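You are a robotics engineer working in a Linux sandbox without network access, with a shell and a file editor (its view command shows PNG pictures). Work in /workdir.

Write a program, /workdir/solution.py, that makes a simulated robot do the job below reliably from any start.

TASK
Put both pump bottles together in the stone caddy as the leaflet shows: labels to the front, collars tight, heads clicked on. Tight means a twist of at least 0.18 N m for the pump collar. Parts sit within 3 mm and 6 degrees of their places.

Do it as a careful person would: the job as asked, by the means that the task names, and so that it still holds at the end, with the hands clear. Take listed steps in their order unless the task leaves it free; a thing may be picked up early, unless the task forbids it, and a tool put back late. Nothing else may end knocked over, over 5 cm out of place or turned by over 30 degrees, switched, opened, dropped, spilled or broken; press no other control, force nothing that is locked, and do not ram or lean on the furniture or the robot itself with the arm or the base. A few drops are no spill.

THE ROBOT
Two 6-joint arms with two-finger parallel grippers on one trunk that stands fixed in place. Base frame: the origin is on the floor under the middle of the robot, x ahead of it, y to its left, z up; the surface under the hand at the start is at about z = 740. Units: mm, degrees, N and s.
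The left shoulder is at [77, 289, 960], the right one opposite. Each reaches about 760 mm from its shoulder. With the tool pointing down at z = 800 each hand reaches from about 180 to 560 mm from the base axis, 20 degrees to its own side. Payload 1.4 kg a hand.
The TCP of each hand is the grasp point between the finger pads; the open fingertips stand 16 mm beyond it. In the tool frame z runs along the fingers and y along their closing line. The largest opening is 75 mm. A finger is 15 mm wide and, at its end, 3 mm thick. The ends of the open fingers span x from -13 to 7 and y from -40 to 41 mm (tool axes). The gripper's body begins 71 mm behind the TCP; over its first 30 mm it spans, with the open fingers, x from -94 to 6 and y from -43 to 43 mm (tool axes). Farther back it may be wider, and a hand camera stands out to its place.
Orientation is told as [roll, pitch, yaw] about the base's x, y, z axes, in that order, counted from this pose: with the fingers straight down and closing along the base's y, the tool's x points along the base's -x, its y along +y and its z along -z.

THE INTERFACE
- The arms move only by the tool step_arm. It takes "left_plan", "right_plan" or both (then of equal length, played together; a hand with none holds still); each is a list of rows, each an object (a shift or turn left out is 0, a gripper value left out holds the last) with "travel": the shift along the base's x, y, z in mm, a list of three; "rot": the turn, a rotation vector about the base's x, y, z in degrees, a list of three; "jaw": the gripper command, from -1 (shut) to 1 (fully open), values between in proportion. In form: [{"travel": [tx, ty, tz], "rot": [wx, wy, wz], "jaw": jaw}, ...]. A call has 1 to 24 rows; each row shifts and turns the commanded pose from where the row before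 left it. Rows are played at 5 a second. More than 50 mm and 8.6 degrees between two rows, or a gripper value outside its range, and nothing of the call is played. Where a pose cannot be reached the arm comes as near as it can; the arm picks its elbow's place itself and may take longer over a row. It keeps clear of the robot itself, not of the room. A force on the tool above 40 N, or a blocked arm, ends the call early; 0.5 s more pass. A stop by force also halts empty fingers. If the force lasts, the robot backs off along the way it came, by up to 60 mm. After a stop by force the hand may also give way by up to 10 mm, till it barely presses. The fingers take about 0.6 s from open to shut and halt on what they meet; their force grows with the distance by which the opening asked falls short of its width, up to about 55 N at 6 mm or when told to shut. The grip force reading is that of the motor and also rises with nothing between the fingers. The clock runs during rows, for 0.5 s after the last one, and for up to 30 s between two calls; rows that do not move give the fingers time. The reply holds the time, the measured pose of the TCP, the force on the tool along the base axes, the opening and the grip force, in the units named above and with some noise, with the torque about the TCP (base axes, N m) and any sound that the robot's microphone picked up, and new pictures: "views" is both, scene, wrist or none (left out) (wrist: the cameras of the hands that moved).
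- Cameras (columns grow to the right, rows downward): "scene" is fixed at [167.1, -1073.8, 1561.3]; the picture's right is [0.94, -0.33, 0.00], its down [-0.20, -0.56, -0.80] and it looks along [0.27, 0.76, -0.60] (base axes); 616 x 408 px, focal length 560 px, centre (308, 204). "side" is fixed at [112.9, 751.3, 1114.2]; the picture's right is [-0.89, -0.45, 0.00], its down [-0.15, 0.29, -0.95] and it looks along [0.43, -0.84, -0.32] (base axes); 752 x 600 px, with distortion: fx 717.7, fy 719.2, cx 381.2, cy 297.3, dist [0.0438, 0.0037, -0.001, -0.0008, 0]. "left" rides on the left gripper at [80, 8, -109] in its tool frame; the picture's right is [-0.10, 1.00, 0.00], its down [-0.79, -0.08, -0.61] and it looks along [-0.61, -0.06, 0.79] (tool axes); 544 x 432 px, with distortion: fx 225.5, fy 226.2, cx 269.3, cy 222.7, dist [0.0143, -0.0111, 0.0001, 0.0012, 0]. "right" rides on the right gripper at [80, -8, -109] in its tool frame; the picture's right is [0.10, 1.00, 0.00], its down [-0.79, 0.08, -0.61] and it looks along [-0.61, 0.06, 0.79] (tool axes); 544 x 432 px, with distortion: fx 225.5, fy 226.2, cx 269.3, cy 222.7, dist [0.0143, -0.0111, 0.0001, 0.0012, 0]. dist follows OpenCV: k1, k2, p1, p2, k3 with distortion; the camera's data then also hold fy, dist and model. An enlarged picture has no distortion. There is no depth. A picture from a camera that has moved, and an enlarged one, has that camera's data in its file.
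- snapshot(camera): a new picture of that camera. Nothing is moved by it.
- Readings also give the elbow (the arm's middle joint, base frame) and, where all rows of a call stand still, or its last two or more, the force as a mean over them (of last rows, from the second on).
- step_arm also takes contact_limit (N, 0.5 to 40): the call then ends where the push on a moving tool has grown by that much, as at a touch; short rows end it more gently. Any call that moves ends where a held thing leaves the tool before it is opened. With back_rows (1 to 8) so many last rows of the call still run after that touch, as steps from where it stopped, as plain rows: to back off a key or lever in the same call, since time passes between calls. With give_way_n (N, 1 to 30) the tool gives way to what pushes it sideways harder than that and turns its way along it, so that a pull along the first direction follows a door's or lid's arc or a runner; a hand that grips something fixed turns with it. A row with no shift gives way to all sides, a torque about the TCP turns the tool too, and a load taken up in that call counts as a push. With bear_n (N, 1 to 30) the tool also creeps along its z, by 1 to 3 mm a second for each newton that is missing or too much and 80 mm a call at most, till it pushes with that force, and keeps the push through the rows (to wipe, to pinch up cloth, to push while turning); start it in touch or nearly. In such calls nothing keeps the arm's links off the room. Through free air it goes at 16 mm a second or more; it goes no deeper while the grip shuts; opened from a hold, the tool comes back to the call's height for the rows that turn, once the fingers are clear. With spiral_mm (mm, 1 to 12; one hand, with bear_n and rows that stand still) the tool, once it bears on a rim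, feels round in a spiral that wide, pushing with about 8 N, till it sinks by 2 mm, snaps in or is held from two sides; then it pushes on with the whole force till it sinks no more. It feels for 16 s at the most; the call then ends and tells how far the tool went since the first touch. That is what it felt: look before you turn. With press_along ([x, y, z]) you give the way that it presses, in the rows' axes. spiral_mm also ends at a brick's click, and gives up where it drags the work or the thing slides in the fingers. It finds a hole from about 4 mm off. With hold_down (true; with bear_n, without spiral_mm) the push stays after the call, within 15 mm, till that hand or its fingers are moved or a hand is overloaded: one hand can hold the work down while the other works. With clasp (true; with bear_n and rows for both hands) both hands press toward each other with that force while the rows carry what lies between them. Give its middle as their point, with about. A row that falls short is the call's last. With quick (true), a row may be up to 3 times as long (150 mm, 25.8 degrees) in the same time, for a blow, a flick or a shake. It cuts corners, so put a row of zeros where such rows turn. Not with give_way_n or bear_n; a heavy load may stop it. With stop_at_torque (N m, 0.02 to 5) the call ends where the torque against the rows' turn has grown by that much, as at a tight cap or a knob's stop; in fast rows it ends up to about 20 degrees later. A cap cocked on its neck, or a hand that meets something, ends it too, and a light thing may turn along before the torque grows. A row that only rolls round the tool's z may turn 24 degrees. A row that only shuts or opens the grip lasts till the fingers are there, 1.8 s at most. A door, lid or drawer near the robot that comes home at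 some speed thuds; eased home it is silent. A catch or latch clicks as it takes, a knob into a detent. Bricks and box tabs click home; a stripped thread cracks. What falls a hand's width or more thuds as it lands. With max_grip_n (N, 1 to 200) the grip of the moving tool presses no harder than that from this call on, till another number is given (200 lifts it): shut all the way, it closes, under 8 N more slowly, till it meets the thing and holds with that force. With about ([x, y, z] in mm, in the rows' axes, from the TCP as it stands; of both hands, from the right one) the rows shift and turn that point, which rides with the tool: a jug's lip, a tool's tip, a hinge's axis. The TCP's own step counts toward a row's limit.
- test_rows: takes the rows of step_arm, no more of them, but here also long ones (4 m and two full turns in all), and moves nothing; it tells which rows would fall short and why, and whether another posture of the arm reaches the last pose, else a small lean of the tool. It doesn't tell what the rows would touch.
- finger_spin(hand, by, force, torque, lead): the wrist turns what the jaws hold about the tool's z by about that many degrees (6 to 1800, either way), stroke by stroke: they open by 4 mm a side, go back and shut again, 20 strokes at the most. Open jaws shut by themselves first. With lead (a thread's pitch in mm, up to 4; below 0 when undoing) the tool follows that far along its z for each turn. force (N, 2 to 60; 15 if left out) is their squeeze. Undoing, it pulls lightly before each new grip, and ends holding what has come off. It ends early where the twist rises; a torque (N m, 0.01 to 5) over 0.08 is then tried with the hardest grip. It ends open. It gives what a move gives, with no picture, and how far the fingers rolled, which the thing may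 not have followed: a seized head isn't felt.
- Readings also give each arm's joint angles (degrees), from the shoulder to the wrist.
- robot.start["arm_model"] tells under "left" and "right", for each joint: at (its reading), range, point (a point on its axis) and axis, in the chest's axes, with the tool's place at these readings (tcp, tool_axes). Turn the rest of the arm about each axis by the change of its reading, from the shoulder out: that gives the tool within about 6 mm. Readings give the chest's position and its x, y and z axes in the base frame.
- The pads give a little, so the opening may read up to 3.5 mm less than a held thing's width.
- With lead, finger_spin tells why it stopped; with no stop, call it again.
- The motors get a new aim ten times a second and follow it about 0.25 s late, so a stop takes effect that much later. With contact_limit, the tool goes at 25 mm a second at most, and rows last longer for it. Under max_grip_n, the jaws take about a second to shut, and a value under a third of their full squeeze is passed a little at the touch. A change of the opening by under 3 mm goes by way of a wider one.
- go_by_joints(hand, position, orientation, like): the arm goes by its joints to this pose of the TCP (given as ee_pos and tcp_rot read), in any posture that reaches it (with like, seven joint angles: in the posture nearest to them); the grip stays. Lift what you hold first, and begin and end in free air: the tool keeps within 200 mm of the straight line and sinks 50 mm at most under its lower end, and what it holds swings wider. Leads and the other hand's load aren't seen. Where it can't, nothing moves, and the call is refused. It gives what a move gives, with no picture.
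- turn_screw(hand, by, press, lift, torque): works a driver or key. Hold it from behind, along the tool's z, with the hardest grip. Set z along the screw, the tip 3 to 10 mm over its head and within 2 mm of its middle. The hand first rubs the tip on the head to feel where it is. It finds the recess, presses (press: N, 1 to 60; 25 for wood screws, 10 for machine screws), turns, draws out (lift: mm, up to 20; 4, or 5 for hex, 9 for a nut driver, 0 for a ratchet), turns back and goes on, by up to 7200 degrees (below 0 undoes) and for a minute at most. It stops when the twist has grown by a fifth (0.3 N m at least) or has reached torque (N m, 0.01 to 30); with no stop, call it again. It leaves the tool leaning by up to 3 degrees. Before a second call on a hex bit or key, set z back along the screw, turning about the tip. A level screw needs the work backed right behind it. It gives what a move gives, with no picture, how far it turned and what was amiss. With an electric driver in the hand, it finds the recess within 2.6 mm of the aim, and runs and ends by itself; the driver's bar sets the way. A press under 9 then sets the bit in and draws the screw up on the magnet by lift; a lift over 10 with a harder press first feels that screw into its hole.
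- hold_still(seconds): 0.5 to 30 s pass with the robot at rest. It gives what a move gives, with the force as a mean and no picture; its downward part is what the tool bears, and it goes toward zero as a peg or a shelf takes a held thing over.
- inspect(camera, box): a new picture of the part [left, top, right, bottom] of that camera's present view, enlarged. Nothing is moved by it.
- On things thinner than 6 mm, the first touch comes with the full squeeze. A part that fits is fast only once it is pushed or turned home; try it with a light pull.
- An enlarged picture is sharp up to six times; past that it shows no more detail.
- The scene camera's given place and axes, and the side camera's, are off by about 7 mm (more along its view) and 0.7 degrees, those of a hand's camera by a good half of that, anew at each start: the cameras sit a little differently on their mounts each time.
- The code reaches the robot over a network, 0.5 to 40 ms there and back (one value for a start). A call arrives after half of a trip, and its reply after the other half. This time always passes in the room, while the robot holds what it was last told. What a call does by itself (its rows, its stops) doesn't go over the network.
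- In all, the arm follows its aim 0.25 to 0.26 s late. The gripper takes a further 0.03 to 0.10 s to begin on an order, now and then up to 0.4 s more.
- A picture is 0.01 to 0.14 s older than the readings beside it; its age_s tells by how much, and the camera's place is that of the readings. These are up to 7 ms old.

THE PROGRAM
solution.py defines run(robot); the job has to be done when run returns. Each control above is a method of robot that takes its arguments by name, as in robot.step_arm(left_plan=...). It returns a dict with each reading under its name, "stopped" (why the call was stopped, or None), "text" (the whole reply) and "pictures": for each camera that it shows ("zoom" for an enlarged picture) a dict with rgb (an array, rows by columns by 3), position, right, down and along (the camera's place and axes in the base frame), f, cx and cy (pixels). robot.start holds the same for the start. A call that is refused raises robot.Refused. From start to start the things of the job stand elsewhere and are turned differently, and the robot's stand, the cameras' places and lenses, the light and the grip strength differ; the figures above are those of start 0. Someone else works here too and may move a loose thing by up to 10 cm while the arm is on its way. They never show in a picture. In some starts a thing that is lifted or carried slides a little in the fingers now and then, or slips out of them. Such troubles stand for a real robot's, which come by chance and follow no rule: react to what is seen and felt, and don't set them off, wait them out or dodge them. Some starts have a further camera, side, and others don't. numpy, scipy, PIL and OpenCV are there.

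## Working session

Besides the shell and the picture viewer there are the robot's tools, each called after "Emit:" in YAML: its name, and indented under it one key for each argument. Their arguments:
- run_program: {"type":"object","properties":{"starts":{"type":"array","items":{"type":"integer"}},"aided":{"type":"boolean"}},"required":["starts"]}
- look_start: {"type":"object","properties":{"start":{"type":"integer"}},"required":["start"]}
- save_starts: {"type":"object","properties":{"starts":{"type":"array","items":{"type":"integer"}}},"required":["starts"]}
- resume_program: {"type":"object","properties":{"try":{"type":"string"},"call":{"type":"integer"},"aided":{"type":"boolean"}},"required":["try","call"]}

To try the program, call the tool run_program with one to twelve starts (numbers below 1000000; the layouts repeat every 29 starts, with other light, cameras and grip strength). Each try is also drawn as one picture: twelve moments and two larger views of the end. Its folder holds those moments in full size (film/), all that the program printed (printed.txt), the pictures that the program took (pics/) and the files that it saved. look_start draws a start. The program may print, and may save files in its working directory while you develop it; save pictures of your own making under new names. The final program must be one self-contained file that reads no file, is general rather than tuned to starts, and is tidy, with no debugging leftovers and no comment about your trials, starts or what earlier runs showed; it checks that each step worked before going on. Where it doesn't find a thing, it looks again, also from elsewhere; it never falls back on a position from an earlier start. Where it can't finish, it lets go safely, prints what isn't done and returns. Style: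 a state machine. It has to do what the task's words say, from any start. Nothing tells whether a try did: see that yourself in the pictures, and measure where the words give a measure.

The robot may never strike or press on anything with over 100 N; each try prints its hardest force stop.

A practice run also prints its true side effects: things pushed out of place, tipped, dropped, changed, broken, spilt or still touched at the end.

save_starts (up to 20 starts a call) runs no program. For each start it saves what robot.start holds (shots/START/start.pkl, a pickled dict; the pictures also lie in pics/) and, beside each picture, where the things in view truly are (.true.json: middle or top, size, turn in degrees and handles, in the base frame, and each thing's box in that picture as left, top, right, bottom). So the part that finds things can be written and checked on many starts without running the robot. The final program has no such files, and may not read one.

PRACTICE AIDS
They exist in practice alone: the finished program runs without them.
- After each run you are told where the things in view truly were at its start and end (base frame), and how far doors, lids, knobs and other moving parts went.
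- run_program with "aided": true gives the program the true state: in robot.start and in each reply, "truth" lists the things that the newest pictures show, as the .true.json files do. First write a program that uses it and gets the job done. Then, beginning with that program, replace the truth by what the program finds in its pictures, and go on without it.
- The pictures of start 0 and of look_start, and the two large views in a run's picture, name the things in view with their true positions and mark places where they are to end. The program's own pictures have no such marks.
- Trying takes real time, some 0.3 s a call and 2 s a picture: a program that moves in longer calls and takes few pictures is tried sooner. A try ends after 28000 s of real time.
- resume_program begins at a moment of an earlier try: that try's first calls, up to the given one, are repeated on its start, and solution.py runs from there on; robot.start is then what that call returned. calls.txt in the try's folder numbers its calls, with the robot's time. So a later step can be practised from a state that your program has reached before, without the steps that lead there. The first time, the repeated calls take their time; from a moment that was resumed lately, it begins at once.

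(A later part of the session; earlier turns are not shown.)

```bash
cd /workdir; ls; wc -l src/*.py; ls runs | tail -15; cat dev/B; cat dev/build.py
```

```text
dev
exp
old
pics
runs
shots
solution.py
src
start0
tmp
   112 src/00_head.py
   223 src/10_shapes.py
   246 src/20_vision.py
   104 src/30_arm.py
   230 src/40_belief.py
   130 src/45_scene.py
   263 src/50_rig.py
   305 src/55_plan.py
   238 src/60_find.py
   517 src/70_job.py
  2368 total
024_start4
024_start5
024_start6
025_start10
025_start11
025_start12
025_start13
025_start15
025_start16
025_start17
025_start18
025_start2
025_start4
025_start5
025_start8
#!/bin/bash
cd /workdir; python dev/build.py dev/wrap.py dev/state.py dev/trace.py "$@"
#!/usr/bin/env python3
"""build.py [extra dev files...]  -> solution.py (no args: the clean final program)"""
import glob,sys
s=''.join(open(f).read() for f in sorted(glob.glob('/workdir/src/*.py'))).rstrip('\n')+'\n'
for f in sys.argv[1:]: s+='\n\n'+(open(f).read() if f.endswith('.py') else f)+'\n'
compile(s,'solution.py','exec');open('/workdir/solution.py','w').write(s);print(len(s.splitlines()),'lines')
```

```bash
cd /workdir; cat src/70_job.py
```

```text
# ---------------------------------------------------------------------------- the job

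STAND_WEIGHT = 5.0
THREAD_PITCH, THREAD_TURN, TIGHT_HEIGHT, TIGHT_TORQUE = 2.0, 1100.0, 96.0, 0.3
SURVEY_POSTURES = np.array([(-22.0, -25, 100, 84, 0, 0), (-12, 5, 70, 82, 0, 0)])
PATIENCE, SEARCHES = 40, 10


class Job:
    """The state machine. Each state is a method that returns the next one; a setback leads to recover.

    The stacks hold what is in place in each pocket, from the bottle up, and side names the one that is worked on.
    Fast are the collars found tight and the heads found clicked on and facing front. Patience runs out over the
    attempts since the last step forward.
    """

    def __init__(self, robot):
        self.robot, self.scene = robot, Scene(robot.start)
        self.rig = Rig(robot, self.scene)
        self.eyes = Eyes(self.rig, self.scene)
        self.finder, self.planner = Finder(self.eyes), Planner(self.scene)
        self.stacks, self.fast, self.clicked = {side: [] for side in BOTTLES}, set(), set()
        self.views = list(itertools.product(self.scene.arms, SURVEY_POSTURES))
        self.arm, self.side, self.move, self.part = self.scene.arms[0], BOTTLES[0], None, None
        self.patience, self.searches, self.sought = PATIENCE, 0, None

    def run(self):
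        state = self.begin
        while state:
            try:
                state = state()
            except (Setback, self.robot.Refused) as setback:
                print(f"Setback in {state.__name__}: {setback}.")
                self.patience -= 1
                self.planner.unrest += 0.5
                state = self.recover if self.patience > 0 else self.finish

    # ---- helpers

    @property
    def stack(self):
        return self.stacks[self.side]

    @property
    def socket(self):
        return self.stack[0] if self.stack else self.scene.pockets[self.side]

    @property
    def cameras(self):
        return [self.arm.camera] + self.scene.fixed_cameras

    def awaited(self, side):
        """The kind of part that comes next on this side."""
        return (side, *PUMP_PARTS, None)[len(self.stacks[side])]

    def host(self, thing):
        """What the part goes into or onto."""
        return [self.scene.pockets[self.side].parent, *self.stack][FITTINGS[thing.kind].host]

    def height(self, thing):
        return (inv(self.socket.pose) @ thing.pose)[2, 3]

    def advance(self):
        self.patience, self.planner.unrest = PATIENCE, 0.0

    def go(self, arm, joints, gap=None):
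        self.arm = arm
        self.rig.drive(arm, self.planner.route(arm, joints, gap or arm.gap), 0.7 if arm.held else 1.0, gap)

    def travel(self, arm, joints, gap=None):
        """Takes the other arm out of the way, and this one to the posture."""
        other = self.scene.other(arm)
        if abs(other.joints - other.rest).max() > 3:
            self.go(other, other.rest)
        self.go(arm, joints, gap)

    def lift(self):
        """Straight up, and with a part in the hand so far that it is out of any bottle below."""
        thing, height = self.arm.held, HOVER
        for pocket in self.scene.pockets.values() if thing and thing.kind in FITTINGS else ():
            x, y, z = apply(inv(pocket.pose) @ self.arm.tool.pose, PAD)
            if math.hypot(x, y) < 40:
                height = max(HOVER / 2, FITTINGS[thing.kind].clear + self.move.hold.height + 18 - z)
        self.rig.rise(self.arm, height)

    def release(self):
        """Lets go, and takes the fingers off the thing."""
        arm, hold = self.arm, self.move.hold
        self.rig.open(arm, hold.width + 0.85 * hold.room)
        self.part, arm.held = arm.held, None
        self.part.attach(None)
        self.rig.rise(arm, HOVER + 30 * (self.part.kind == "collar"))

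    def lose(self, thing, reason):
        """Forgets a thing that is not where it should be."""
        for arm in self.scene.arms:
            arm.held = None if arm.held is thing else arm.held
        for stack in self.stacks.values():
            stack[:] = [part for part in stack if part is not thing]
        thing.attach(None)
        thing.trust = 0
        return Setback(f"the {thing.kind} {reason}")

    # ---- looking round

    def begin(self):
        """Clears the view of the fixed cameras, and finds what they show."""
        for arm in self.scene.arms:
            self.eyes.find_fingers(arm, Picture(arm.camera, self.robot.start["pictures"][arm.name]))
            self.rig.drive(arm, [arm.rest])
        pictures = [self.rig.picture(camera) for camera in self.scene.fixed_cameras]
        for picture in pictures:
            self.finder.place_leaflet(picture)
        for picture in pictures:
            self.finder.scan(picture)
        return self.survey

    def survey(self):
        """Looks down at one more part of the table."""
        arm, posture = self.views.pop(0)
        self.travel(arm, posture * (SIDE[arm.name], 1, 1, 1, 1, 1))
        picture = self.rig.picture(arm.camera)
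        self.finder.scan(picture)
        self.finder.place_leaflet(picture)
        return self.take_stock

    def take_stock(self):
        """Goes on looking till the whole kit is found, or what is missing has been sought for long enough."""
        if self.views:
            return self.survey
        self.patience -= 1
        if self.patience <= 0:
            return self.finish
        if self.scene.missing() != self.sought:
            self.sought, self.searches = self.scene.missing(), 0
        if (self.sought and self.searches < SEARCHES) or "caddy" in self.sought or self.scene.unread():
            return self.search
        if not self.planner.table:
            places = np.array([thing.middle[:2] for thing in self.scene.known(*LOOKS) if thing.trust > 1])
            self.planner.table = places.min(0) - (0, 60), places.max(0)
        return self.choose

    def search(self):
        """Looks from a new place: at a face that may be lettered, or for a thing that is missing."""
        self.searches += 1
        if self.searches % 5 == 4:
            return self.peer
        random, normal, unread = self.planner.random, UP, self.scene.unread()
        lost = [thing for kind in self.sought for thing in self.scene.lost(kind)]
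        if unread:
            lettering, placed = LETTERING[unread[0].kind], unread[0].pose @ spin(Z, random.choice(unread[0].fronts))
            target, normal = apply(placed, lettering.points.mean((0, 1))), placed[:3, :3] @ lettering.normal
        elif lost and self.searches % 3:
            target = np.r_[random.normal(random.choice(lost).middle[:2], 30 + 10 * self.searches).clip(*WORK_AREA), TABLE + 30]
        else:
            target = np.r_[random.uniform(*WORK_AREA + [[80], [-120]]), TABLE + 30]
        self.travel(*self.planner.viewpoint(target, normal), FULL_GAP)
        self.finder.scan(self.rig.picture(self.arm.camera))
        return self.take_stock

    def peer(self):
        """Looks whether a missing part has got into a place that awaits it.

        A spring cannot be seen there; one that was lost right over it counts as inside till the piston tells.
        """
        for side in BOTTLES:
            self.side, kind = side, self.awaited(side)
            over = any(norm((thing.middle - self.socket.pose[:3, 3])[:2]) < 20 for thing in self.scene.lost(kind))
            if kind in self.sought and (kind != "spring" or (over and self.searches > 5)):
                self.part = self.scene.enlist(kind)
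                self.part.local = self.socket.pose
                self.look_at_socket(kind)
                if self.is_in_socket(self.part):
                    self.part.trust = FULL_TRUST
                    return self.confirm
                self.part.attach(None)
        return self.take_stock

    def look_at_socket(self, kind):
        target = apply(self.socket.pose, [0, 0, FITTINGS[kind].release + BLOCKS[kind][-1].top])
        self.travel(*self.planner.viewpoint(target), FULL_GAP)

    # ---- deciding

    def choose(self):
        """Makes fast what is in place, fetches what the bottles would be in the way of, and then takes the next part."""
        for side, stack in self.stacks.items():
            if stack and stack[-1].kind in ("collar", "head") and stack[-1] not in self.fast:
                self.side = side
                return self.tighten if stack[-1].kind == "collar" else self.start(cheapest(
                    self.planner.fitting(stack[-1], picks, self.socket.pose) for picks in self.planner.all_picks(stack[-1])))
        level = min(map(len, self.stacks.values()))
        sides = sorted((side for side in BOTTLES if len(self.stacks[side]) == level),
                       key=lambda side: -self.scene.pockets[side].pose[0, 3])
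        self.side, done = sides[0], level > len(PUMP_PARTS)
        move = cheapest(self.planner.plan(thing, self.socket.pose, thing.kind == self.awaited(self.side))
                        for thing in self.scene.loose(*PUMP_PARTS)
                        if level <= PUMP_PARTS.index(thing.kind) + 1 and self.planner.is_awkward(thing))
        stand, home = self.scene.best("stand"), self.scene.stand_goal()
        if not move and home is not None and (done or self.patience == PATIENCE - 1):
            move = cheapest(self.planner.putting(stand, picks, home) for picks in self.planner.all_picks(stand))
        if move or done:
            return self.start(move) if move else self.review
        options = [(np.inf, self.side, None)]
        for side in sides:
            self.side = side
            moves = [self.planner.plan(thing, self.socket.pose, True) for thing in self.scene.loose(self.awaited(side))]
            options += [(move.cost + FULL_TRUST - move.thing.trust, side, move) for move in moves if move]
            if any(cost < EASY for cost, _, _ in options):
                break
        _, self.side, move = min(options, key=lambda option: option[0])
        return self.start(move)

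    def start(self, move):
        self.move = move
        return self.approach if move else self.search

    # ---- taking and putting

    def approach(self):
        """Takes the open fingers round the thing, looking at it on the way down."""
        _, arm, thing, hold, grip, _, _ = self.move
        planned, rocking = thing.middle, 2.5 * (thing.kind == "barrel")
        self.travel(arm, arm.joints_for(aloft(thing.pose @ grip, HOVER)), hold.width + hold.room)
        thing.unsettle((1.5, 1.5, 0, rocking, rocking, 1.5))
        if not self.eyes.look(arm.camera, thing)[0]:
            raise self.lose(thing, "is not where it was")
        if norm(thing.middle - planned) > 12:
            return self.take_stock
        self.rig.glide(arm, aloft(thing.pose @ grip, HOVER - 12))
        if hold != HOLDS[thing.kind][0] or thing.kind == "stand":
            self.eyes.look(arm.camera, thing)
            self.rig.settle(arm, aloft(thing.pose @ grip, HOVER / 2))
        self.rig.glide(arm, aloft(thing.pose @ grip, 3))
        thing.unsettle((0.5, 0.5, 0, 0, 0, 0.5))
        if self.eyes.look(arm.camera, thing)[0] is False:
            raise self.lose(thing, "is not between the fingers")
        self.rig.settle(arm, thing.pose @ grip, tries=2)
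        return self.grasp

    def grasp(self):
        _, arm, thing, hold, _, _, _ = self.move
        self.rig.grip(arm, hold.force)
        if not -4.5 < arm.gap - hold.width < 2.5:
            self.rig.open(arm, hold.width + hold.room)
            thing.unsettle((4, 4, 0, 0, 0, 6))
            raise Setback(f"the fingers did not close on the {thing.kind}")
        if thing.kind == "stand":
            self.rig.push(arm, arm.aim, STAND_WEIGHT, thing.middle)
            arm.aim = arm.joints
        arm.held, thing.trust = thing, FULL_TRUST
        thing.attach(arm.tool)
        axis = thing.local[:3, Z]
        thing.local = pose(swing(axis, axis * (1, 0, 1)), PAD) @ shift(*-PAD) @ thing.local
        thing.loosen((0.7, 1.5, 0.7, 2, 3, 2), arm.tool.pose @ shift(*PAD))
        if thing in self.stack:
            self.eyes.find_held(arm)
            return self.press
        self.lift()
        self.eyes.find_held(arm)
        return self.carry

    def carry(self):
        """Takes the part over its goal; if it sits otherwise in the fingers than planned, the plan is made anew."""
        _, arm, thing, hold, grip, goal, final = self.move
        gripped = shift(z=hold.height)
        if goal is None or norm(unscrew(inv(gripped) @ grip @ thing.local @ gripped)) > 7:
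            self.patience -= 1
            move = self.planner.replan(self.move, self.socket.pose)
            if not move or self.patience <= 0:
                raise Setback(f"there is no place for the {thing.kind} in this grip")
            self.move = move
            return self.carry
        self.travel(arm, arm.joints_for(aloft(goal @ grip, FITTINGS[thing.kind].clear + 18 if final else HOVER)))
        before = thing.local
        if not self.eyes.find_held(arm) and final:
            self.move = self.move._replace(goal=None, final=False)
            return self.carry
        if norm(rotvec(inv(before) @ thing.local)) > 5:
            return self.carry
        return self.insert if final else self.set_down

    def set_down(self):
        _, arm, thing, _, _, goal, _ = self.move
        self.rig.settle(arm, aloft(goal @ inv(thing.local), 7), tries=2)
        thing.loosen((1, 0.2, 1, 0.3, 2, 0.3), arm.tool.pose @ shift(*PAD))
        self.eyes.look(arm.camera, thing)
        self.rig.glide(arm, shift(z=-0.8) @ goal @ inv(thing.local), 0.1, touching=True)
        if thing.kind == "stand":
            self.rig.push(arm, arm.aim, -STAND_WEIGHT, thing.middle)
            arm.aim = arm.joints
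        self.release()
        thing.put(None, resting(thing.kind, thing.settled()[1], thing.middle), (3, 3, 0.3, 0.3, 0.3, 4))
        if not self.eyes.look(arm.camera, thing)[0]:
            raise self.lose(thing, "did not stay where it was put")
        return self.take_stock

    # ---- fitting

    def over_socket(self, height, offset=(0, 0)):
        """The tool pose that holds the part at this height, in line with the mouth of its host till it is in."""
        thing = self.arm.held
        host, back = self.host(thing), inv(self.socket.pose)
        mouth = apply(back @ host.pose, [0, 0, host.blocks[-1].top])[:2] * (host.kind != "caddy")
        mouth *= np.clip((height - FITTINGS[thing.kind].gate + 16) / 8, 0, 1)
        turn = 0 if thing.kind in FACING else heading((back @ self.move.goal)[:3, X])
        return self.socket.pose @ shift(*(mouth + offset), height) @ spin(Z, turn) @ inv(thing.local)

    def line_up(self, height, cameras):
        """Sees the part and its host in the same pictures, and holds the one over the other."""
        arm, thing = self.arm, self.arm.held
        host = self.host(thing)
        others = [part for part in self.stack[:2] if part is not host]
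        self.rig.glide(arm, self.over_socket(height + 3))
        thing.loosen((0.5, 0.1, 0.5, 0.3, 1, 0.3), arm.tool.pose @ shift(*PAD))
        verdicts = [self.eyes.look(camera, host, thing, *others[1:], also=others[:1]) for camera in cameras]
        for part, seen in zip((host, thing), zip(*verdicts)):
            if verdict(seen) is False:
                raise Setback(f"the {part.kind} is not seen where it should be")
        self.rig.settle(arm, self.over_socket(height))

    def circle_down(self, top, bottom, radius, count):
        """Lowers the part in so many rows, circling so that it finds its way in; it ends in the middle."""
        turns = np.arange(1, count + 1) * 2 * math.pi / 4.4
        offsets = radius * np.c_[np.cos(turns), np.sin(turns)] * (turns < turns[-1])[:, None]
        tools = [self.over_socket(*step) for step in zip(np.linspace(top, bottom, count + 1)[1:], offsets)]
        self.rig.trace(self.arm, tools, 2.5 * (self.arm.held.kind == "head"))

    def insert(self):
        """Lowers the part bit by bit; where it sits on a rim it is lifted, lined up again and circled more widely."""
        thing = self.arm.held
        fitting = FITTINGS[thing.kind]
        self.scene.pockets[self.side].parent.unsettle((1, 1, 0, 0, 0, 0.5))
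        self.line_up(fitting.clear + 12, self.cameras[:1])
        height, snags, stuck = fitting.gate + 3, 0, False
        self.line_up(height, self.cameras)
        while height > fitting.release:
            lower = max(height - (7.5 if stuck else 9), fitting.release)
            self.circle_down(height, lower, 0.5 + 0.6 * snags * stuck, 24 if stuck else 12)
            height, stuck = lower, self.height(thing) > lower + 3
            if stuck:
                height, snags = self.height(thing) + 2.5, snags + 1
                if snags > 4:
                    raise Setback(f"the {thing.kind} does not go in")
                self.line_up(height, self.cameras)
        if thing.kind == "head":
            return self.press
        self.release()
        return self.confirm

    def press(self):
        """Pushes the head straight down its stem, harder and harder, till it snaps on."""
        arm, head = self.arm, self.arm.held
        self.rig.glide(arm, self.over_socket(self.height(head)), 0.3, touching=True)
        for force in range(4, 33, 3):
            if head in self.clicked:
                break
            self.rig.push(arm, arm.joints_for(self.over_socket(self.height(head))), -force, head.pose[:3, 3])
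            if "snap" in str(self.rig.reply.get("heard")):
                self.clicked.add(head)
        self.rig.drive(arm, [arm.joints_for(self.over_socket(self.height(head)))], 0.2, touching=True)
        self.release()
        return self.confirm

    def is_in_socket(self, thing, heights=None):
        """Measures how the part sits; False if it is not seen. A spring in its place is hidden by the barrel."""
        fitting = FITTINGS[thing.kind]
        heights = heights or [*np.arange(fitting.seat, fitting.gate + 4, 4)] + [SUNK_HEIGHT] * (thing.kind == "piston")
        seen = self.eyes.gauge(self.cameras, thing, self.socket, heights, self.stack[:1] or [self.host(thing)])
        return bool(seen) or (thing.kind == "spring" and self.height(thing) < fitting.seat + 1)

    def is_seated(self, thing):
        return (abs(self.height(thing) - FITTINGS[thing.kind].seat) < (8 if thing.kind == "head" else 4)
                and angle(thing.pose[:3, Z], self.socket.pose[:3, Z]) < 6)

    def confirm(self):
        """Sees whether the part has come to rest in its place; if it seems not, looks again from elsewhere."""
        thing = self.part
        if not (self.is_in_socket(thing) and self.is_seated(thing)):
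            thing.attach(None)
            self.look_at_socket(thing.kind)
            if not self.is_in_socket(thing):
                raise self.lose(thing, "is not seen in its place")
        if thing not in self.stack:
            if not self.is_seated(thing):
                thing.attach(None)
                if thing.kind == "piston" and self.height(thing) < SUNK_HEIGHT + 5:
                    raise self.lose(self.stack[-1], "is not under its piston")
                raise Setback(f"the {thing.kind} does not sit right")
            self.stack.append(thing)
            self.advance()
        if thing.kind == "head" and abs(heading(thing.local[:3, X])) < 3 and (
                thing in self.clicked or self.height(thing) < FITTINGS["head"].seat + 1.2):
            self.fast.add(thing)
        return self.take_stock

    def twist(self, arc, at, degrees, torque, pace):
        """Turns the collar stroke by stroke along the arc of grips, from the one that the open hand is at.

        Returns the grip that the hand ends at, how far the collar turned, and whether the torque stopped it.
        """
        arm, hold, turned = self.arm, HOLDS["collar"][0], 0.0
        step = rotvec(arc[1] @ inv(arc[0]))[2]
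        while True:
            falls = [shift(z=TIGHT_HEIGHT + 2.5 + THREAD_PITCH * step * index / 360) for index in range(len(arc))]
            postures = arm.joints_for(self.socket.pose @ falls @ arc)
            self.rig.drive(arm, postures[at::-1])
            self.rig.settle(arm, arm.tool_at(postures[0]), tries=2)
            self.rig.grip(arm, hold.force)
            if abs(arm.gap - hold.width) > 3:
                raise Setback("the fingers did not close on the collar")
            last = min(len(arc), 1 + math.ceil((degrees - turned) / abs(step)))
            stopped = self.rig.drive(arm, postures[1:last], pace, touching=True, stop_at_torque=torque)
            at = norm(postures - arm.joints, axis=1).argmin()
            turned += abs(step) * (at if stopped else last - 1)
            self.rig.open(arm, hold.width + hold.room)
            if stopped or turned >= degrees - 1:
                return at, turned, "torque" in str(stopped)

    def tighten(self):
        """Screws the collar down till it holds the torque twice over; one that binds too high is undone again."""
        collar, hold = self.stack[-1], HOLDS["collar"][0]
        arm, arc, entries = self.planner.stroke(collar, self.socket.pose @ shift(z=TIGHT_HEIGHT + 2.5))

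        def around(index, above):
            return self.socket.pose @ shift(z=TIGHT_HEIGHT + 2.5 + above) @ arc[index]

        self.travel(arm, arm.joints_for(around(entries[0], 70)), hold.width + hold.room)
        self.scene.pockets[self.side].parent.unsettle((1, 1, 0, 0, 0, 0.5))
        for above in (35, 0):
            if not verdict(self.eyes.look(arm.camera, self.socket, collar)):
                raise Setback("the collar is not seen where it should be")
            self.rig.glide(arm, around(entries[0], above))
        self.eyes.look(arm.camera, collar)
        at, turned, tight = entries[0], 0.0, False
        for _ in range(4):
            if not tight and turned < 1.4 * THREAD_TURN:
                at, more, stopped = self.twist(arc, at, 1.5 * THREAD_TURN - turned, TIGHT_TORQUE, 0.8)
                at, last, tight = self.twist(arc, at, 24, TIGHT_TORQUE + 0.05, 0.2) if stopped else (at, 0, False)
                turned += more + last
        high = self.is_in_socket(collar, [TIGHT_HEIGHT, TIGHT_HEIGHT + 4]) and self.height(collar) > TIGHT_HEIGHT + 1.8
        if tight and high:
            at = len(arc) - 1 - self.twist(arc[::-1], len(arc) - 1 - at, turned + 120, 2 * TIGHT_TORQUE, 0.6)[0]
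        way_out = entries[abs(entries - at).argmin()]
        self.rig.drive(arm, arm.joints_for(around(np.linspace(at, way_out, 1 + abs(at - way_out)).round().astype(int), 0)))
        self.rig.rise(arm, 70)
        if high or not tight:
            raise Setback("the collar did not come down tight")
        self.fast.add(collar)
        self.advance()
        return self.take_stock

    # ---- ending

    def recover(self):
        """Gets the hand clear, and takes stock of what it holds and of what lies where."""
        arm, caddy = self.arm, self.scene.best("caddy")
        self.rig.play(arm, [{}])
        if arm.held and arm.gap < 1.8:
            self.lose(arm.held, "left the hand")
        if not arm.held and arm.squeezing:
            self.rig.open(arm, arm.gap + 12)
        self.lift()
        if caddy:
            caddy.unsettle((3, 3, 0, 0, 0, 1.5))
            if verdict([self.eyes.look(camera, caddy)[0] for camera in self.cameras]) is False:
                caddy.unsettle((12, 12, 0, 0, 0, 5))
                caddy.trust *= bool(verdict([self.eyes.look(camera, caddy)[0] for camera in self.cameras]))
        for camera in self.cameras[::-1]:
            self.finder.scan(self.rig.picture(camera))
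        if not arm.held:
            return self.take_stock
        ready = self.eyes.find_held(arm) and self.scene.best("caddy") and not self.scene.unread()
        self.move = self.move._replace(goal=None, final=self.move.final and ready and self.planner.unrest < 1.5)
        return self.carry

    def review(self):
        """A last look at both bottles, with the hands out of the way."""
        self.travel(self.arm, self.arm.rest, FULL_GAP)
        for stack in self.stacks.values():
            head = stack[-1]
            head.unsettle((0.3, 0.3, 1, 0, 0, 2))
            seen = verdict([self.eyes.look(camera, head, stack[0])[0] for camera in self.scene.fixed_cameras])
            if seen and abs(heading(head.local[:3, X])) > 4.5:
                self.fast.remove(head)
                return self.take_stock
        return self.finish

    def finish(self):
        """Puts down what is held, takes the hands away, and tells what is not done."""
        for arm in (self.arm, self.scene.other(self.arm)):
            with contextlib.suppress(Setback, self.robot.Refused):
                if arm.held:
                    self.let_go(arm)
            with contextlib.suppress(Setback, self.robot.Refused):
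                self.go(arm, arm.rest)
        undone = [f"the {kind} is not in place on the {side} side" for side, stack in self.stacks.items()
                  for kind in ("bottle", *PUMP_PARTS)[len(stack):]]
        undone += [f"the {part.kind} of the {side} bottle is not fast" for side, stack in self.stacks.items()
                   for part in stack if part.kind in ("collar", "head") and part not in self.fast]
        if self.scene.stand_goal() is not None:
            undone.append("the stand is not back in its place")
        print("Not done: " + "; ".join(undone) + "." if undone else "Both pump bottles are put together.")

    def let_go(self, arm):
        """Lowers the held thing, over a free place if one can be reached, till it touches down."""
        with contextlib.suppress(Setback):
            move = self.planner.replan(self.move._replace(goal=None, final=False), None)
            if move:
                self.travel(arm, arm.joints_for(aloft(move.goal @ move.grip, HOVER)))
        clearance = apply(arm.held.pose, arm.held.shape.points)[:, 2].min() - TABLE
        self.rig.glide(arm, shift(z=-clearance) @ arm.tool.pose, touching=True, contact_limit=20)
        self.release()


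def run(robot):
    Job(robot).run()
```

```bash
cd /workdir; cat src/45_scene.py src/50_rig.py
```

```text
# ---------------------------------------------------------------------------- the scene

BOTTLES = ("amber", "green")
PUMP_PARTS = ("barrel", "spring", "piston", "collar", "head")
DARK_KINDS = ("caddy", "collar", "head")
KIT = Counter(("leaflet", "caddy", "stand") + BOTTLES + 2 * PUMP_PARTS)
TRUNK = (np.eye(4), [Block(160, 500, 0, 0, 850)])
FINISHED_BOTTLE = BOTTLE_BLOCKS + [post(21, 96, 170)]
POCKET_FLOOR = 8.0
FULL_TRUST = 3


class Scene:
    """The arms, the cameras and the things, with what hides or blocks what."""

    def __init__(self, start):
        self.belief = belief = Belief()
        self.arms = [Arm(belief, name, start) for name in HANDS]
        self.fixed_cameras = [Camera(belief, None, camera_pose(data), (6, 6, 12, 0.6, 0.6, 0.6), name, data)
                              for name, data in start["pictures"].items() if name in ("scene", "side")]
        self.things, self.stand_home = [], None
        self.pockets = {side: Frame(belief, None, shift(x=POCKET_X[side], z=POCKET_FLOOR), np.zeros(6))
                        for side in BOTTLES}

    def enlist(self, kind):
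        self.things.append(Thing(self.belief, kind))
        return self.things[-1]

    def anchor(self):
        """Ties the pockets to the caddy, and notes where the stand belongs once it is found."""
        for pocket in self.pockets.values():
            pocket.parent = self.best("caddy") or pocket.parent
        stand = self.best("stand")
        if stand and stand.trust > 1 and not self.stand_home:
            self.stand_home = Frame(self.belief, stand, np.eye(4), np.zeros(6))
            self.stand_home.attach(None)

    def known(self, *kinds):
        """The things whose place is known, the most trusted first."""
        return sorted((thing for thing in self.things if thing.trust > 0 and (thing.kind in kinds or not kinds)),
                      key=lambda thing: -thing.trust)

    def best(self, kind):
        return next(iter(self.known(kind)), None)

    def unread(self):
        """The things whose lettered side is not yet known."""
        return [thing for thing in self.known() if len(thing.fronts) > 1 and thing is self.best(thing.kind)]

    def loose(self, *kinds):
        return [thing for thing in self.known(*kinds or ("stand",) + BOTTLES + PUMP_PARTS) if thing.parent is None]

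    def lost(self, kind):
        return [thing for thing in self.things if thing.trust <= 0 and thing.kind == kind]

    def missing(self):
        return KIT - Counter(thing.kind for thing in self.known())

    def stand_goal(self):
        """The pose to which the stand has to go back; None if it is there."""
        stand = self.best("stand")
        if not (stand and self.stand_home):
            return None
        home = self.stand_home.pose
        home = home @ spin(Z, 180 * (angle(home[:3, X], stand.pose[:3, X]) > 90))
        return home if norm(unscrew(inv(home) @ stand.pose)) > 22 else None

    def other(self, arm):
        return self.arms[arm is self.arms[0]]

    def occlusion(self, camera, kind, place, ignore):
        """A test of which points of a thing at this place, given in the camera's frame, cannot be made out.

        A dark thing is lost in front of other dark things as well as behind them.
        """
        back = inv(camera.pose)
        middle = apply(back, place)
        dark = kind in DARK_KINDS
        covers = [(other.shape, other.pose, 1.0, dark and other.kind in DARK_KINDS)
                  for other in self.known() if other not in ignore]
        balls = np.zeros((0, 4))
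        for arm in self.arms:
            covers += [(shape, placed, 1.0 if camera is arm.camera else 3.0, dark) for shape, placed in arm.outlines()]
            if camera is not arm.camera:
                covers.append((CAMERA_SHAPE, arm.tool.pose, 0.0, dark))
                balls = np.vstack([balls, place_balls(back, arm.link_balls(arm.joints))])
        near = []
        for shape, placed, grow, behind in covers:
            centre = apply(back @ placed, shape.middle)
            size = sum(math.asin(min(1, radius / norm(place))) for radius, place
                       in ((shape.radius, centre), (SHAPES[kind].radius + 20, middle)))
            if angle(centre, middle) * DEG < size:
                near.append((shape, inv(back @ placed), grow, 4 if behind else 1))

        def hidden(points):
            reach = np.clip(points @ balls[:, :3].T / (points * points).sum(1, keepdims=True), 0, 1)
            result = (norm(reach[..., None] * points[:, None] - balls[:, :3], axis=2) < balls[:, 3]).any(1)
            for shape, into, grow, stretch in near:
                result |= shape.hides(into[:3, 3], apply(into, stretch * points), grow)
            return result

        return hidden

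    def obstacles(self, ignore=()):
        return [TRUNK] + [(thing.pose, thing.blocks) for thing in self.known() if thing not in ignore]

    def lasting(self):
        """The obstacles that are there to stay, now or later."""
        reserved = [(pocket, FINISHED_BOTTLE) for pocket in self.pockets.values()] + [(self.stand_home, BLOCKS["stand"])]
        reserved += [(thing, thing.blocks) for thing in self.known("leaflet", "caddy")]
        return [TRUNK] + [(frame.pose, blocks) for frame, blocks in reserved if frame]

    @staticmethod
    def distances(balls, obstacles, table=TABLE):
        """The distance of each ball to the table or the nearest obstacle, as far as that is under 40 mm."""
        flat = balls.reshape(-1, 4)
        points, radii = np.ascontiguousarray(flat[:, :3]), flat[:, 3]
        room = points[:, 2] - table - radii
        squares = (points * points).sum(1)
        for placed, blocks in obstacles:
            size = max(norm([b.half_x, b.half_y + abs(b.y), max(b.top, -b.foot)]) for b in blocks)
            origin = placed[:3, 3]
            near = np.flatnonzero(squares - 2 * points @ origin + origin @ origin < (size + 40 + radii) ** 2)
            if len(near):
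                local = apply(inv(placed), points[near])
                for block in blocks:
                    room[near] = np.minimum(room[near], block_distance(local, block) - radii[near])
        return room.reshape(balls.shape[:-1])


# ---------------------------------------------------------------------------- moving and looking

ROW_TRAVEL, ROW_TURN, MAX_ROWS = 45.0, 8.2, 24
GREATEST_LAG = 11.0


class Setback(Exception):
    """A step did not go as planned."""


class Rig:
    """Talks to the robot, and keeps the scene up to date with its replies."""

    def __init__(self, robot, scene):
        self.robot, self.scene, self.reply = robot, scene, robot.start

    def play(self, arm, rows, **options):
        """Plays the rows; returns why they were stopped, or None."""
        for first in range(0, len(rows), MAX_ROWS):
            self.reply = self.robot.step_arm(**{arm.name + "_plan": rows[first:first + MAX_ROWS]}, **options)
            for each in self.scene.arms:
                each.follow(each.reading(self.reply))
                each.gap = self.reply[each.name + "_finger_gap"]
            if self.reply["stopped"]:
                break
        return self.reply["stopped"]

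    @staticmethod
    def rows(postures, pace):
        """Rows along straight lines in joint space, starting and ending gently."""
        postures = np.array(postures)
        knots = np.arange(len(postures))

        def steps(at):
            tools = forward(np.stack([np.interp(at, knots, joint) for joint in postures.T], 1))
            return np.diff(tools[:, :3, 3], axis=0), rotvec(tools[1:] @ inv(tools[:-1]))

        fine = np.linspace(0, knots[-1], 20 * knots[-1] + 1)
        travel, turn = steps(fine)
        time = np.r_[0, np.maximum(norm(travel, axis=1) / ROW_TRAVEL, norm(turn, axis=1) / ROW_TURN).cumsum()] / pace
        shares = np.ones(1) if time[-1] < 0.5 else np.r_[0.5, np.ones(math.ceil(time[-1]) - 1), 0.5]
        travel, turn = steps(np.interp(np.r_[0, shares.cumsum()] / shares.sum() * time[-1], time, fine))
        return [{"travel": a.tolist(), "rot": b.tolist()} for a, b in zip(travel, turn)]

    def drive(self, arm, postures, pace=1.0, gap=None, touching=False, **options):
        """Moves the aim through the postures. In free air, where the arm comes to rest shows where it is aiming."""
        rows = self.rows([arm.aim, *postures], pace)
        if gap is not None:
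            rows[0]["jaw"] = self.jaw(gap)
        stopped = self.play(arm, rows, **options)
        halted = stopped or "out of reach" in self.reply["text"]
        behind = norm((forward(arm.joints) - forward(postures[-1]))[:3, 3]) > GREATEST_LAG
        arm.aim = postures[-1] + (1 if halted else 0 if touching or behind else 0.4) * (arm.joints - postures[-1])
        if stopped and not (touching and options):
            raise Setback(f"the {arm.name} arm was stopped: {stopped}")
        if behind and not touching:
            raise Setback(f"the {arm.name} hand was held back")
        return stopped

    def trace(self, arm, tools, force):
        """Moves the aim through tool poses that lie close together, one in each row, bearing down more and more."""
        postures = np.vstack([arm.aim, arm.joints_for(np.array(tools))])
        postures += np.linspace(0, yielding(arm.joints, -force, apply(inv(arm.base.pose), arm.held.middle)), len(postures))
        stopped = self.play(arm, [row for pair in zip(postures, postures[1:]) for row in self.rows(pair, 1.0)])
        arm.aim = arm.joints if stopped else postures[-1]
        if stopped:
            raise Setback(f"the {arm.name} arm was stopped: {stopped}")

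    def push(self, arm, joints, force, point):
        """Aims so far past a posture that the hand pushes upwards with this force at the point, and in no other way."""
        self.drive(arm, [joints + yielding(joints, force, apply(inv(arm.base.pose), point))], 0.1, touching=True)

    @staticmethod
    def line(arm, goal):
        """Postures that take the tool straight to the goal."""
        start = arm.tool_at(arm.aim)
        step = unscrew(inv(start) @ goal)
        parts = np.linspace(0, 1, 2 + int(norm(step) / 12))[1:]
        return arm.joints_for(np.array([start @ screw(part * step) for part in parts]))

    def glide(self, arm, goal, pace=0.35, **options):
        postures = self.line(arm, goal)
        if leeway(postures).min() < -2:
            raise Setback(f"the {arm.name} arm does not reach")
        return self.drive(arm, postures, pace, **options)

    def settle(self, arm, goal, tries=4):
        """Glides to the goal, and makes up for what the joints' friction holds back."""
        for _ in range(tries):
            if norm(unscrew(inv(arm.tool.pose) @ goal)) > 1.0:
                self.glide(arm, goal)

    def rise(self, arm, height, pace=0.4):
        """Upwards into free air, as far as the arm reaches."""
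        postures = self.line(arm, aloft(arm.tool.pose, height))
        postures = postures[np.minimum.accumulate(leeway(postures)) > min(-0.5, leeway(arm.joints))]
        if len(postures):
            self.drive(arm, postures, pace, touching=True)
            arm.aim = arm.joints

    @staticmethod
    def jaw(gap):
        return float(np.clip(2 * gap / FULL_GAP - 1, -1, 1))

    def grip(self, arm, force):
        self.play(arm, [{"jaw": -1.0}], max_grip_n=force)
        arm.squeezing = True

    def open(self, arm, gap):
        self.play(arm, [{"jaw": self.jaw(gap)}])
        arm.squeezing = False

    def picture(self, camera, points=None, margin=0.0):
        """A new picture, enlarged around the points if any are given; None if they are out of view."""
        if points is None:
            data = self.robot.snapshot(camera=camera.name)["pictures"][camera.name]
        else:
            local = apply(inv(camera.pose), points)
            local = local[local[:, 2] > 30]
            if not len(local):
                return None
            pixels = camera.f * local[:, :2] / local[:, 2:] + camera.centre
            low, high = np.maximum(pixels.min(0), 0), np.minimum(pixels.max(0), camera.size)
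            if (high <= low).any():
                return None
            wanted = high - low + 2 * margin * camera.f / local[:, 2].mean()
            size = camera.size * np.clip((wanted / camera.size).max(), 1 / 6, 1)
            corner = np.clip((low + high - size) / 2, 0, camera.size - size)
            frame = np.round(np.r_[corner, corner + size]).astype(int).tolist()
            data = self.robot.inspect(camera=camera.name, box=frame)["pictures"]["zoom"]
        for arm in self.scene.arms:
            if camera is arm.camera:
                arm.follow(camera_pose(data) @ inv(arm.mount))
        return Picture(camera, data)


def verdict(verdicts):
    """True if any picture shows the thing, else False if any shows that it is not there, else None."""
    return max(verdicts, key=[None, False, True].index, default=None)


class Eyes:
    """Measures where things are whose place is roughly known."""

    def __init__(self, rig, scene):
        self.rig, self.scene, self.belief = rig, scene, scene.belief

    def fit(self, picture, frame, shape, hidden):
        placed = self.belief.between(picture.camera, frame)[0]
        middle = apply(placed, shape.middle)
        along_view = carried(inv(pose(swing(UP, middle), middle)) @ placed)
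        across, deep = 0.1 + 0.0002 * norm(middle), 0.006 * norm(middle)
        floor = along_view @ variances((across, across, deep, 0.5, 0.5, 0.2)) @ along_view.T
        fit = Fit(picture, shape, placed, self.belief.spread(picture.camera, frame) + floor, hidden).best()
        fit.absorb = lambda: self.belief.absorb(picture.camera, frame, fit.step, fit.information, floor)
        return fit

    def find_fingers(self, arm, picture):
        """Learns how the camera sits on its hand from the outline of the fingers."""
        shape = Shape(finger_pieces(-1, arm.gap) + finger_pieces(1, arm.gap), DARK)
        mount = arm.camera.local
        fit = self.fit(picture, arm.tool, shape, lambda points: GRIPPER_SHAPE.hides(mount[:3, 3], apply(mount, points)))
        if fit.match > 0.55:
            fit.absorb()
        return fit.match > 0.55

    def trial(self, picture, thing):
        return self.fit(picture, thing, thing.shape, self.scene.occlusion(picture.camera, thing.kind, thing.middle, [thing]))

    def sight(self, picture, thing):
        """True if the thing is seen about where it should be, False if it is not, None if the picture does not tell."""
        fit = self.trial(picture, thing)
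        if fit.share < 0.2:
            if fit.share > 0.08 and fit.match > 0.8 and fit.surprise < 6 and self.doubt(picture.camera, thing) < 2:
                fit.absorb()
            return None
        if fit.match < 0.45 or fit.surprise > 30:
            return False
        if fit.match < thing.shape.sure:
            return None
        fit.absorb()
        return True

    def doubt(self, camera, thing):
        """The greatest standard deviation of the thing's middle across the camera's line of sight."""
        sight = apply(inv(thing.pose), camera.pose[:3, 3]) - thing.shape.middle
        carry = carried(pose(swing(UP, sight), thing.shape.middle))[:2]
        return math.sqrt(np.linalg.eigvalsh(carry @ self.belief.spread(camera, thing) @ carry.T)[-1])

    def in_view(self, camera, thing):
        """The points of the thing's outline that the camera should see, and their share of the whole."""
        placed = inv(camera.pose) @ thing.pose
        points, _, outer = thing.shape.contour(inv(placed)[:3, 3], 80)
        local = apply(placed, points[outer])
        pixels = camera.f * local[:, :2] / np.maximum(local[:, 2:], 1) + camera.centre
        seen = (local[:, 2] > 30) & (pixels > 0).all(1) & (pixels < camera.size).all(1)
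        seen[seen] = ~self.scene.occlusion(camera, thing.kind, thing.middle, [thing])(local[seen])
        return apply(camera.pose, local[seen]), seen.sum() / max(len(seen), 1)

    def close_up(self, camera, things, least=0.15):
        """An enlarged picture of those of the things of which enough is in view, or None."""
        views = [(thing, *self.in_view(camera, thing)) for thing in things]
        shown = [(thing, points) for thing, points, share in views if share > least]
        if not shown:
            return None
        return self.rig.picture(camera, np.vstack([points for _, points in shown]),
                                5 + 3 * max(self.doubt(camera, thing) for thing, _ in shown))

    def look(self, camera, *things, also=()):
        """One enlarged picture of the things, with a verdict on each; the others are measured if they show."""
        picture = self.close_up(camera, things)
        if not picture:
            return [None] * len(things)
        for thing in also:
            self.sight(picture, thing)
        return [self.sight(picture, thing) for thing in things]

    def gauge(self, cameras, thing, socket, heights, guides):
        """Puts a part at that of the heights in the socket at which it is seen best, and gives the verdict on it.

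        The first height is the one that is expected. The guides are things nearby that show where the socket is.
        """
        turn = spin(Z, heading((inv(socket.pose) @ thing.pose)[:3, X]))
        span = np.vstack([apply(socket.pose @ shift(z=z), thing.shape.points) for z in heights])
        span = span[span[:, 2] > span[:, 2].max() - 130]
        pictures = list(filter(None, (self.rig.picture(camera, span, 10) for camera in cameras)))
        for picture, guide in itertools.product(pictures, guides):
            self.sight(picture, guide)

        def evidence(height):
            thing.put(socket, shift(z=height) @ turn, (0.7, 0.7, 1.3, 1.5, 1.5, 3))
            fits = [self.trial(picture, thing) for picture in pictures]
            return 0.2 * (height == heights[0]) + sum(fit.match - thing.shape.sure + 0.05 - 0.01 * fit.surprise
                                                      for fit in fits if fit.share > 0.2)

        if evidence(heights[0]) < 0.6:
            evidence(max(heights, key=evidence))
        return verdict([self.sight(picture, thing) for picture in pictures])

    def find_held(self, arm):
        """Measures how the held thing sits in the fingers, where it may have slid or swung; False if it is not found."""
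        thing, pad = arm.held, shift(*PAD)
        thing.loosen((1.5, 0.3, 1.5, 0.5, 4, 0.5), arm.tool.pose @ pad)
        seen = self.look(arm.camera, thing)[0]
        if seen:
            return True
        thing.loosen((5, 1, 5, 4, 8, 4), arm.tool.pose @ pad)
        believed = thing.local
        swung = {degrees: pad @ spin(Y, degrees) @ inv(pad) @ believed for degrees in range(-105, 106, 15)}
        picture = self.rig.picture(arm.camera, np.vstack([apply(arm.tool.pose @ local, thing.shape.points)
                                                          for local in swung.values()]), 10)

        def match(degrees):
            thing.local = swung[degrees]
            fit = self.trial(picture, thing)
            return fit.match * min(fit.share / 0.4, 1) - abs(degrees) / 1000 - 0.1 * bool(degrees)

        if picture and match(max(swung, key=match)) > 0.6 and self.sight(picture, thing):
            return True
        thing.local = believed
        return seen is None
```

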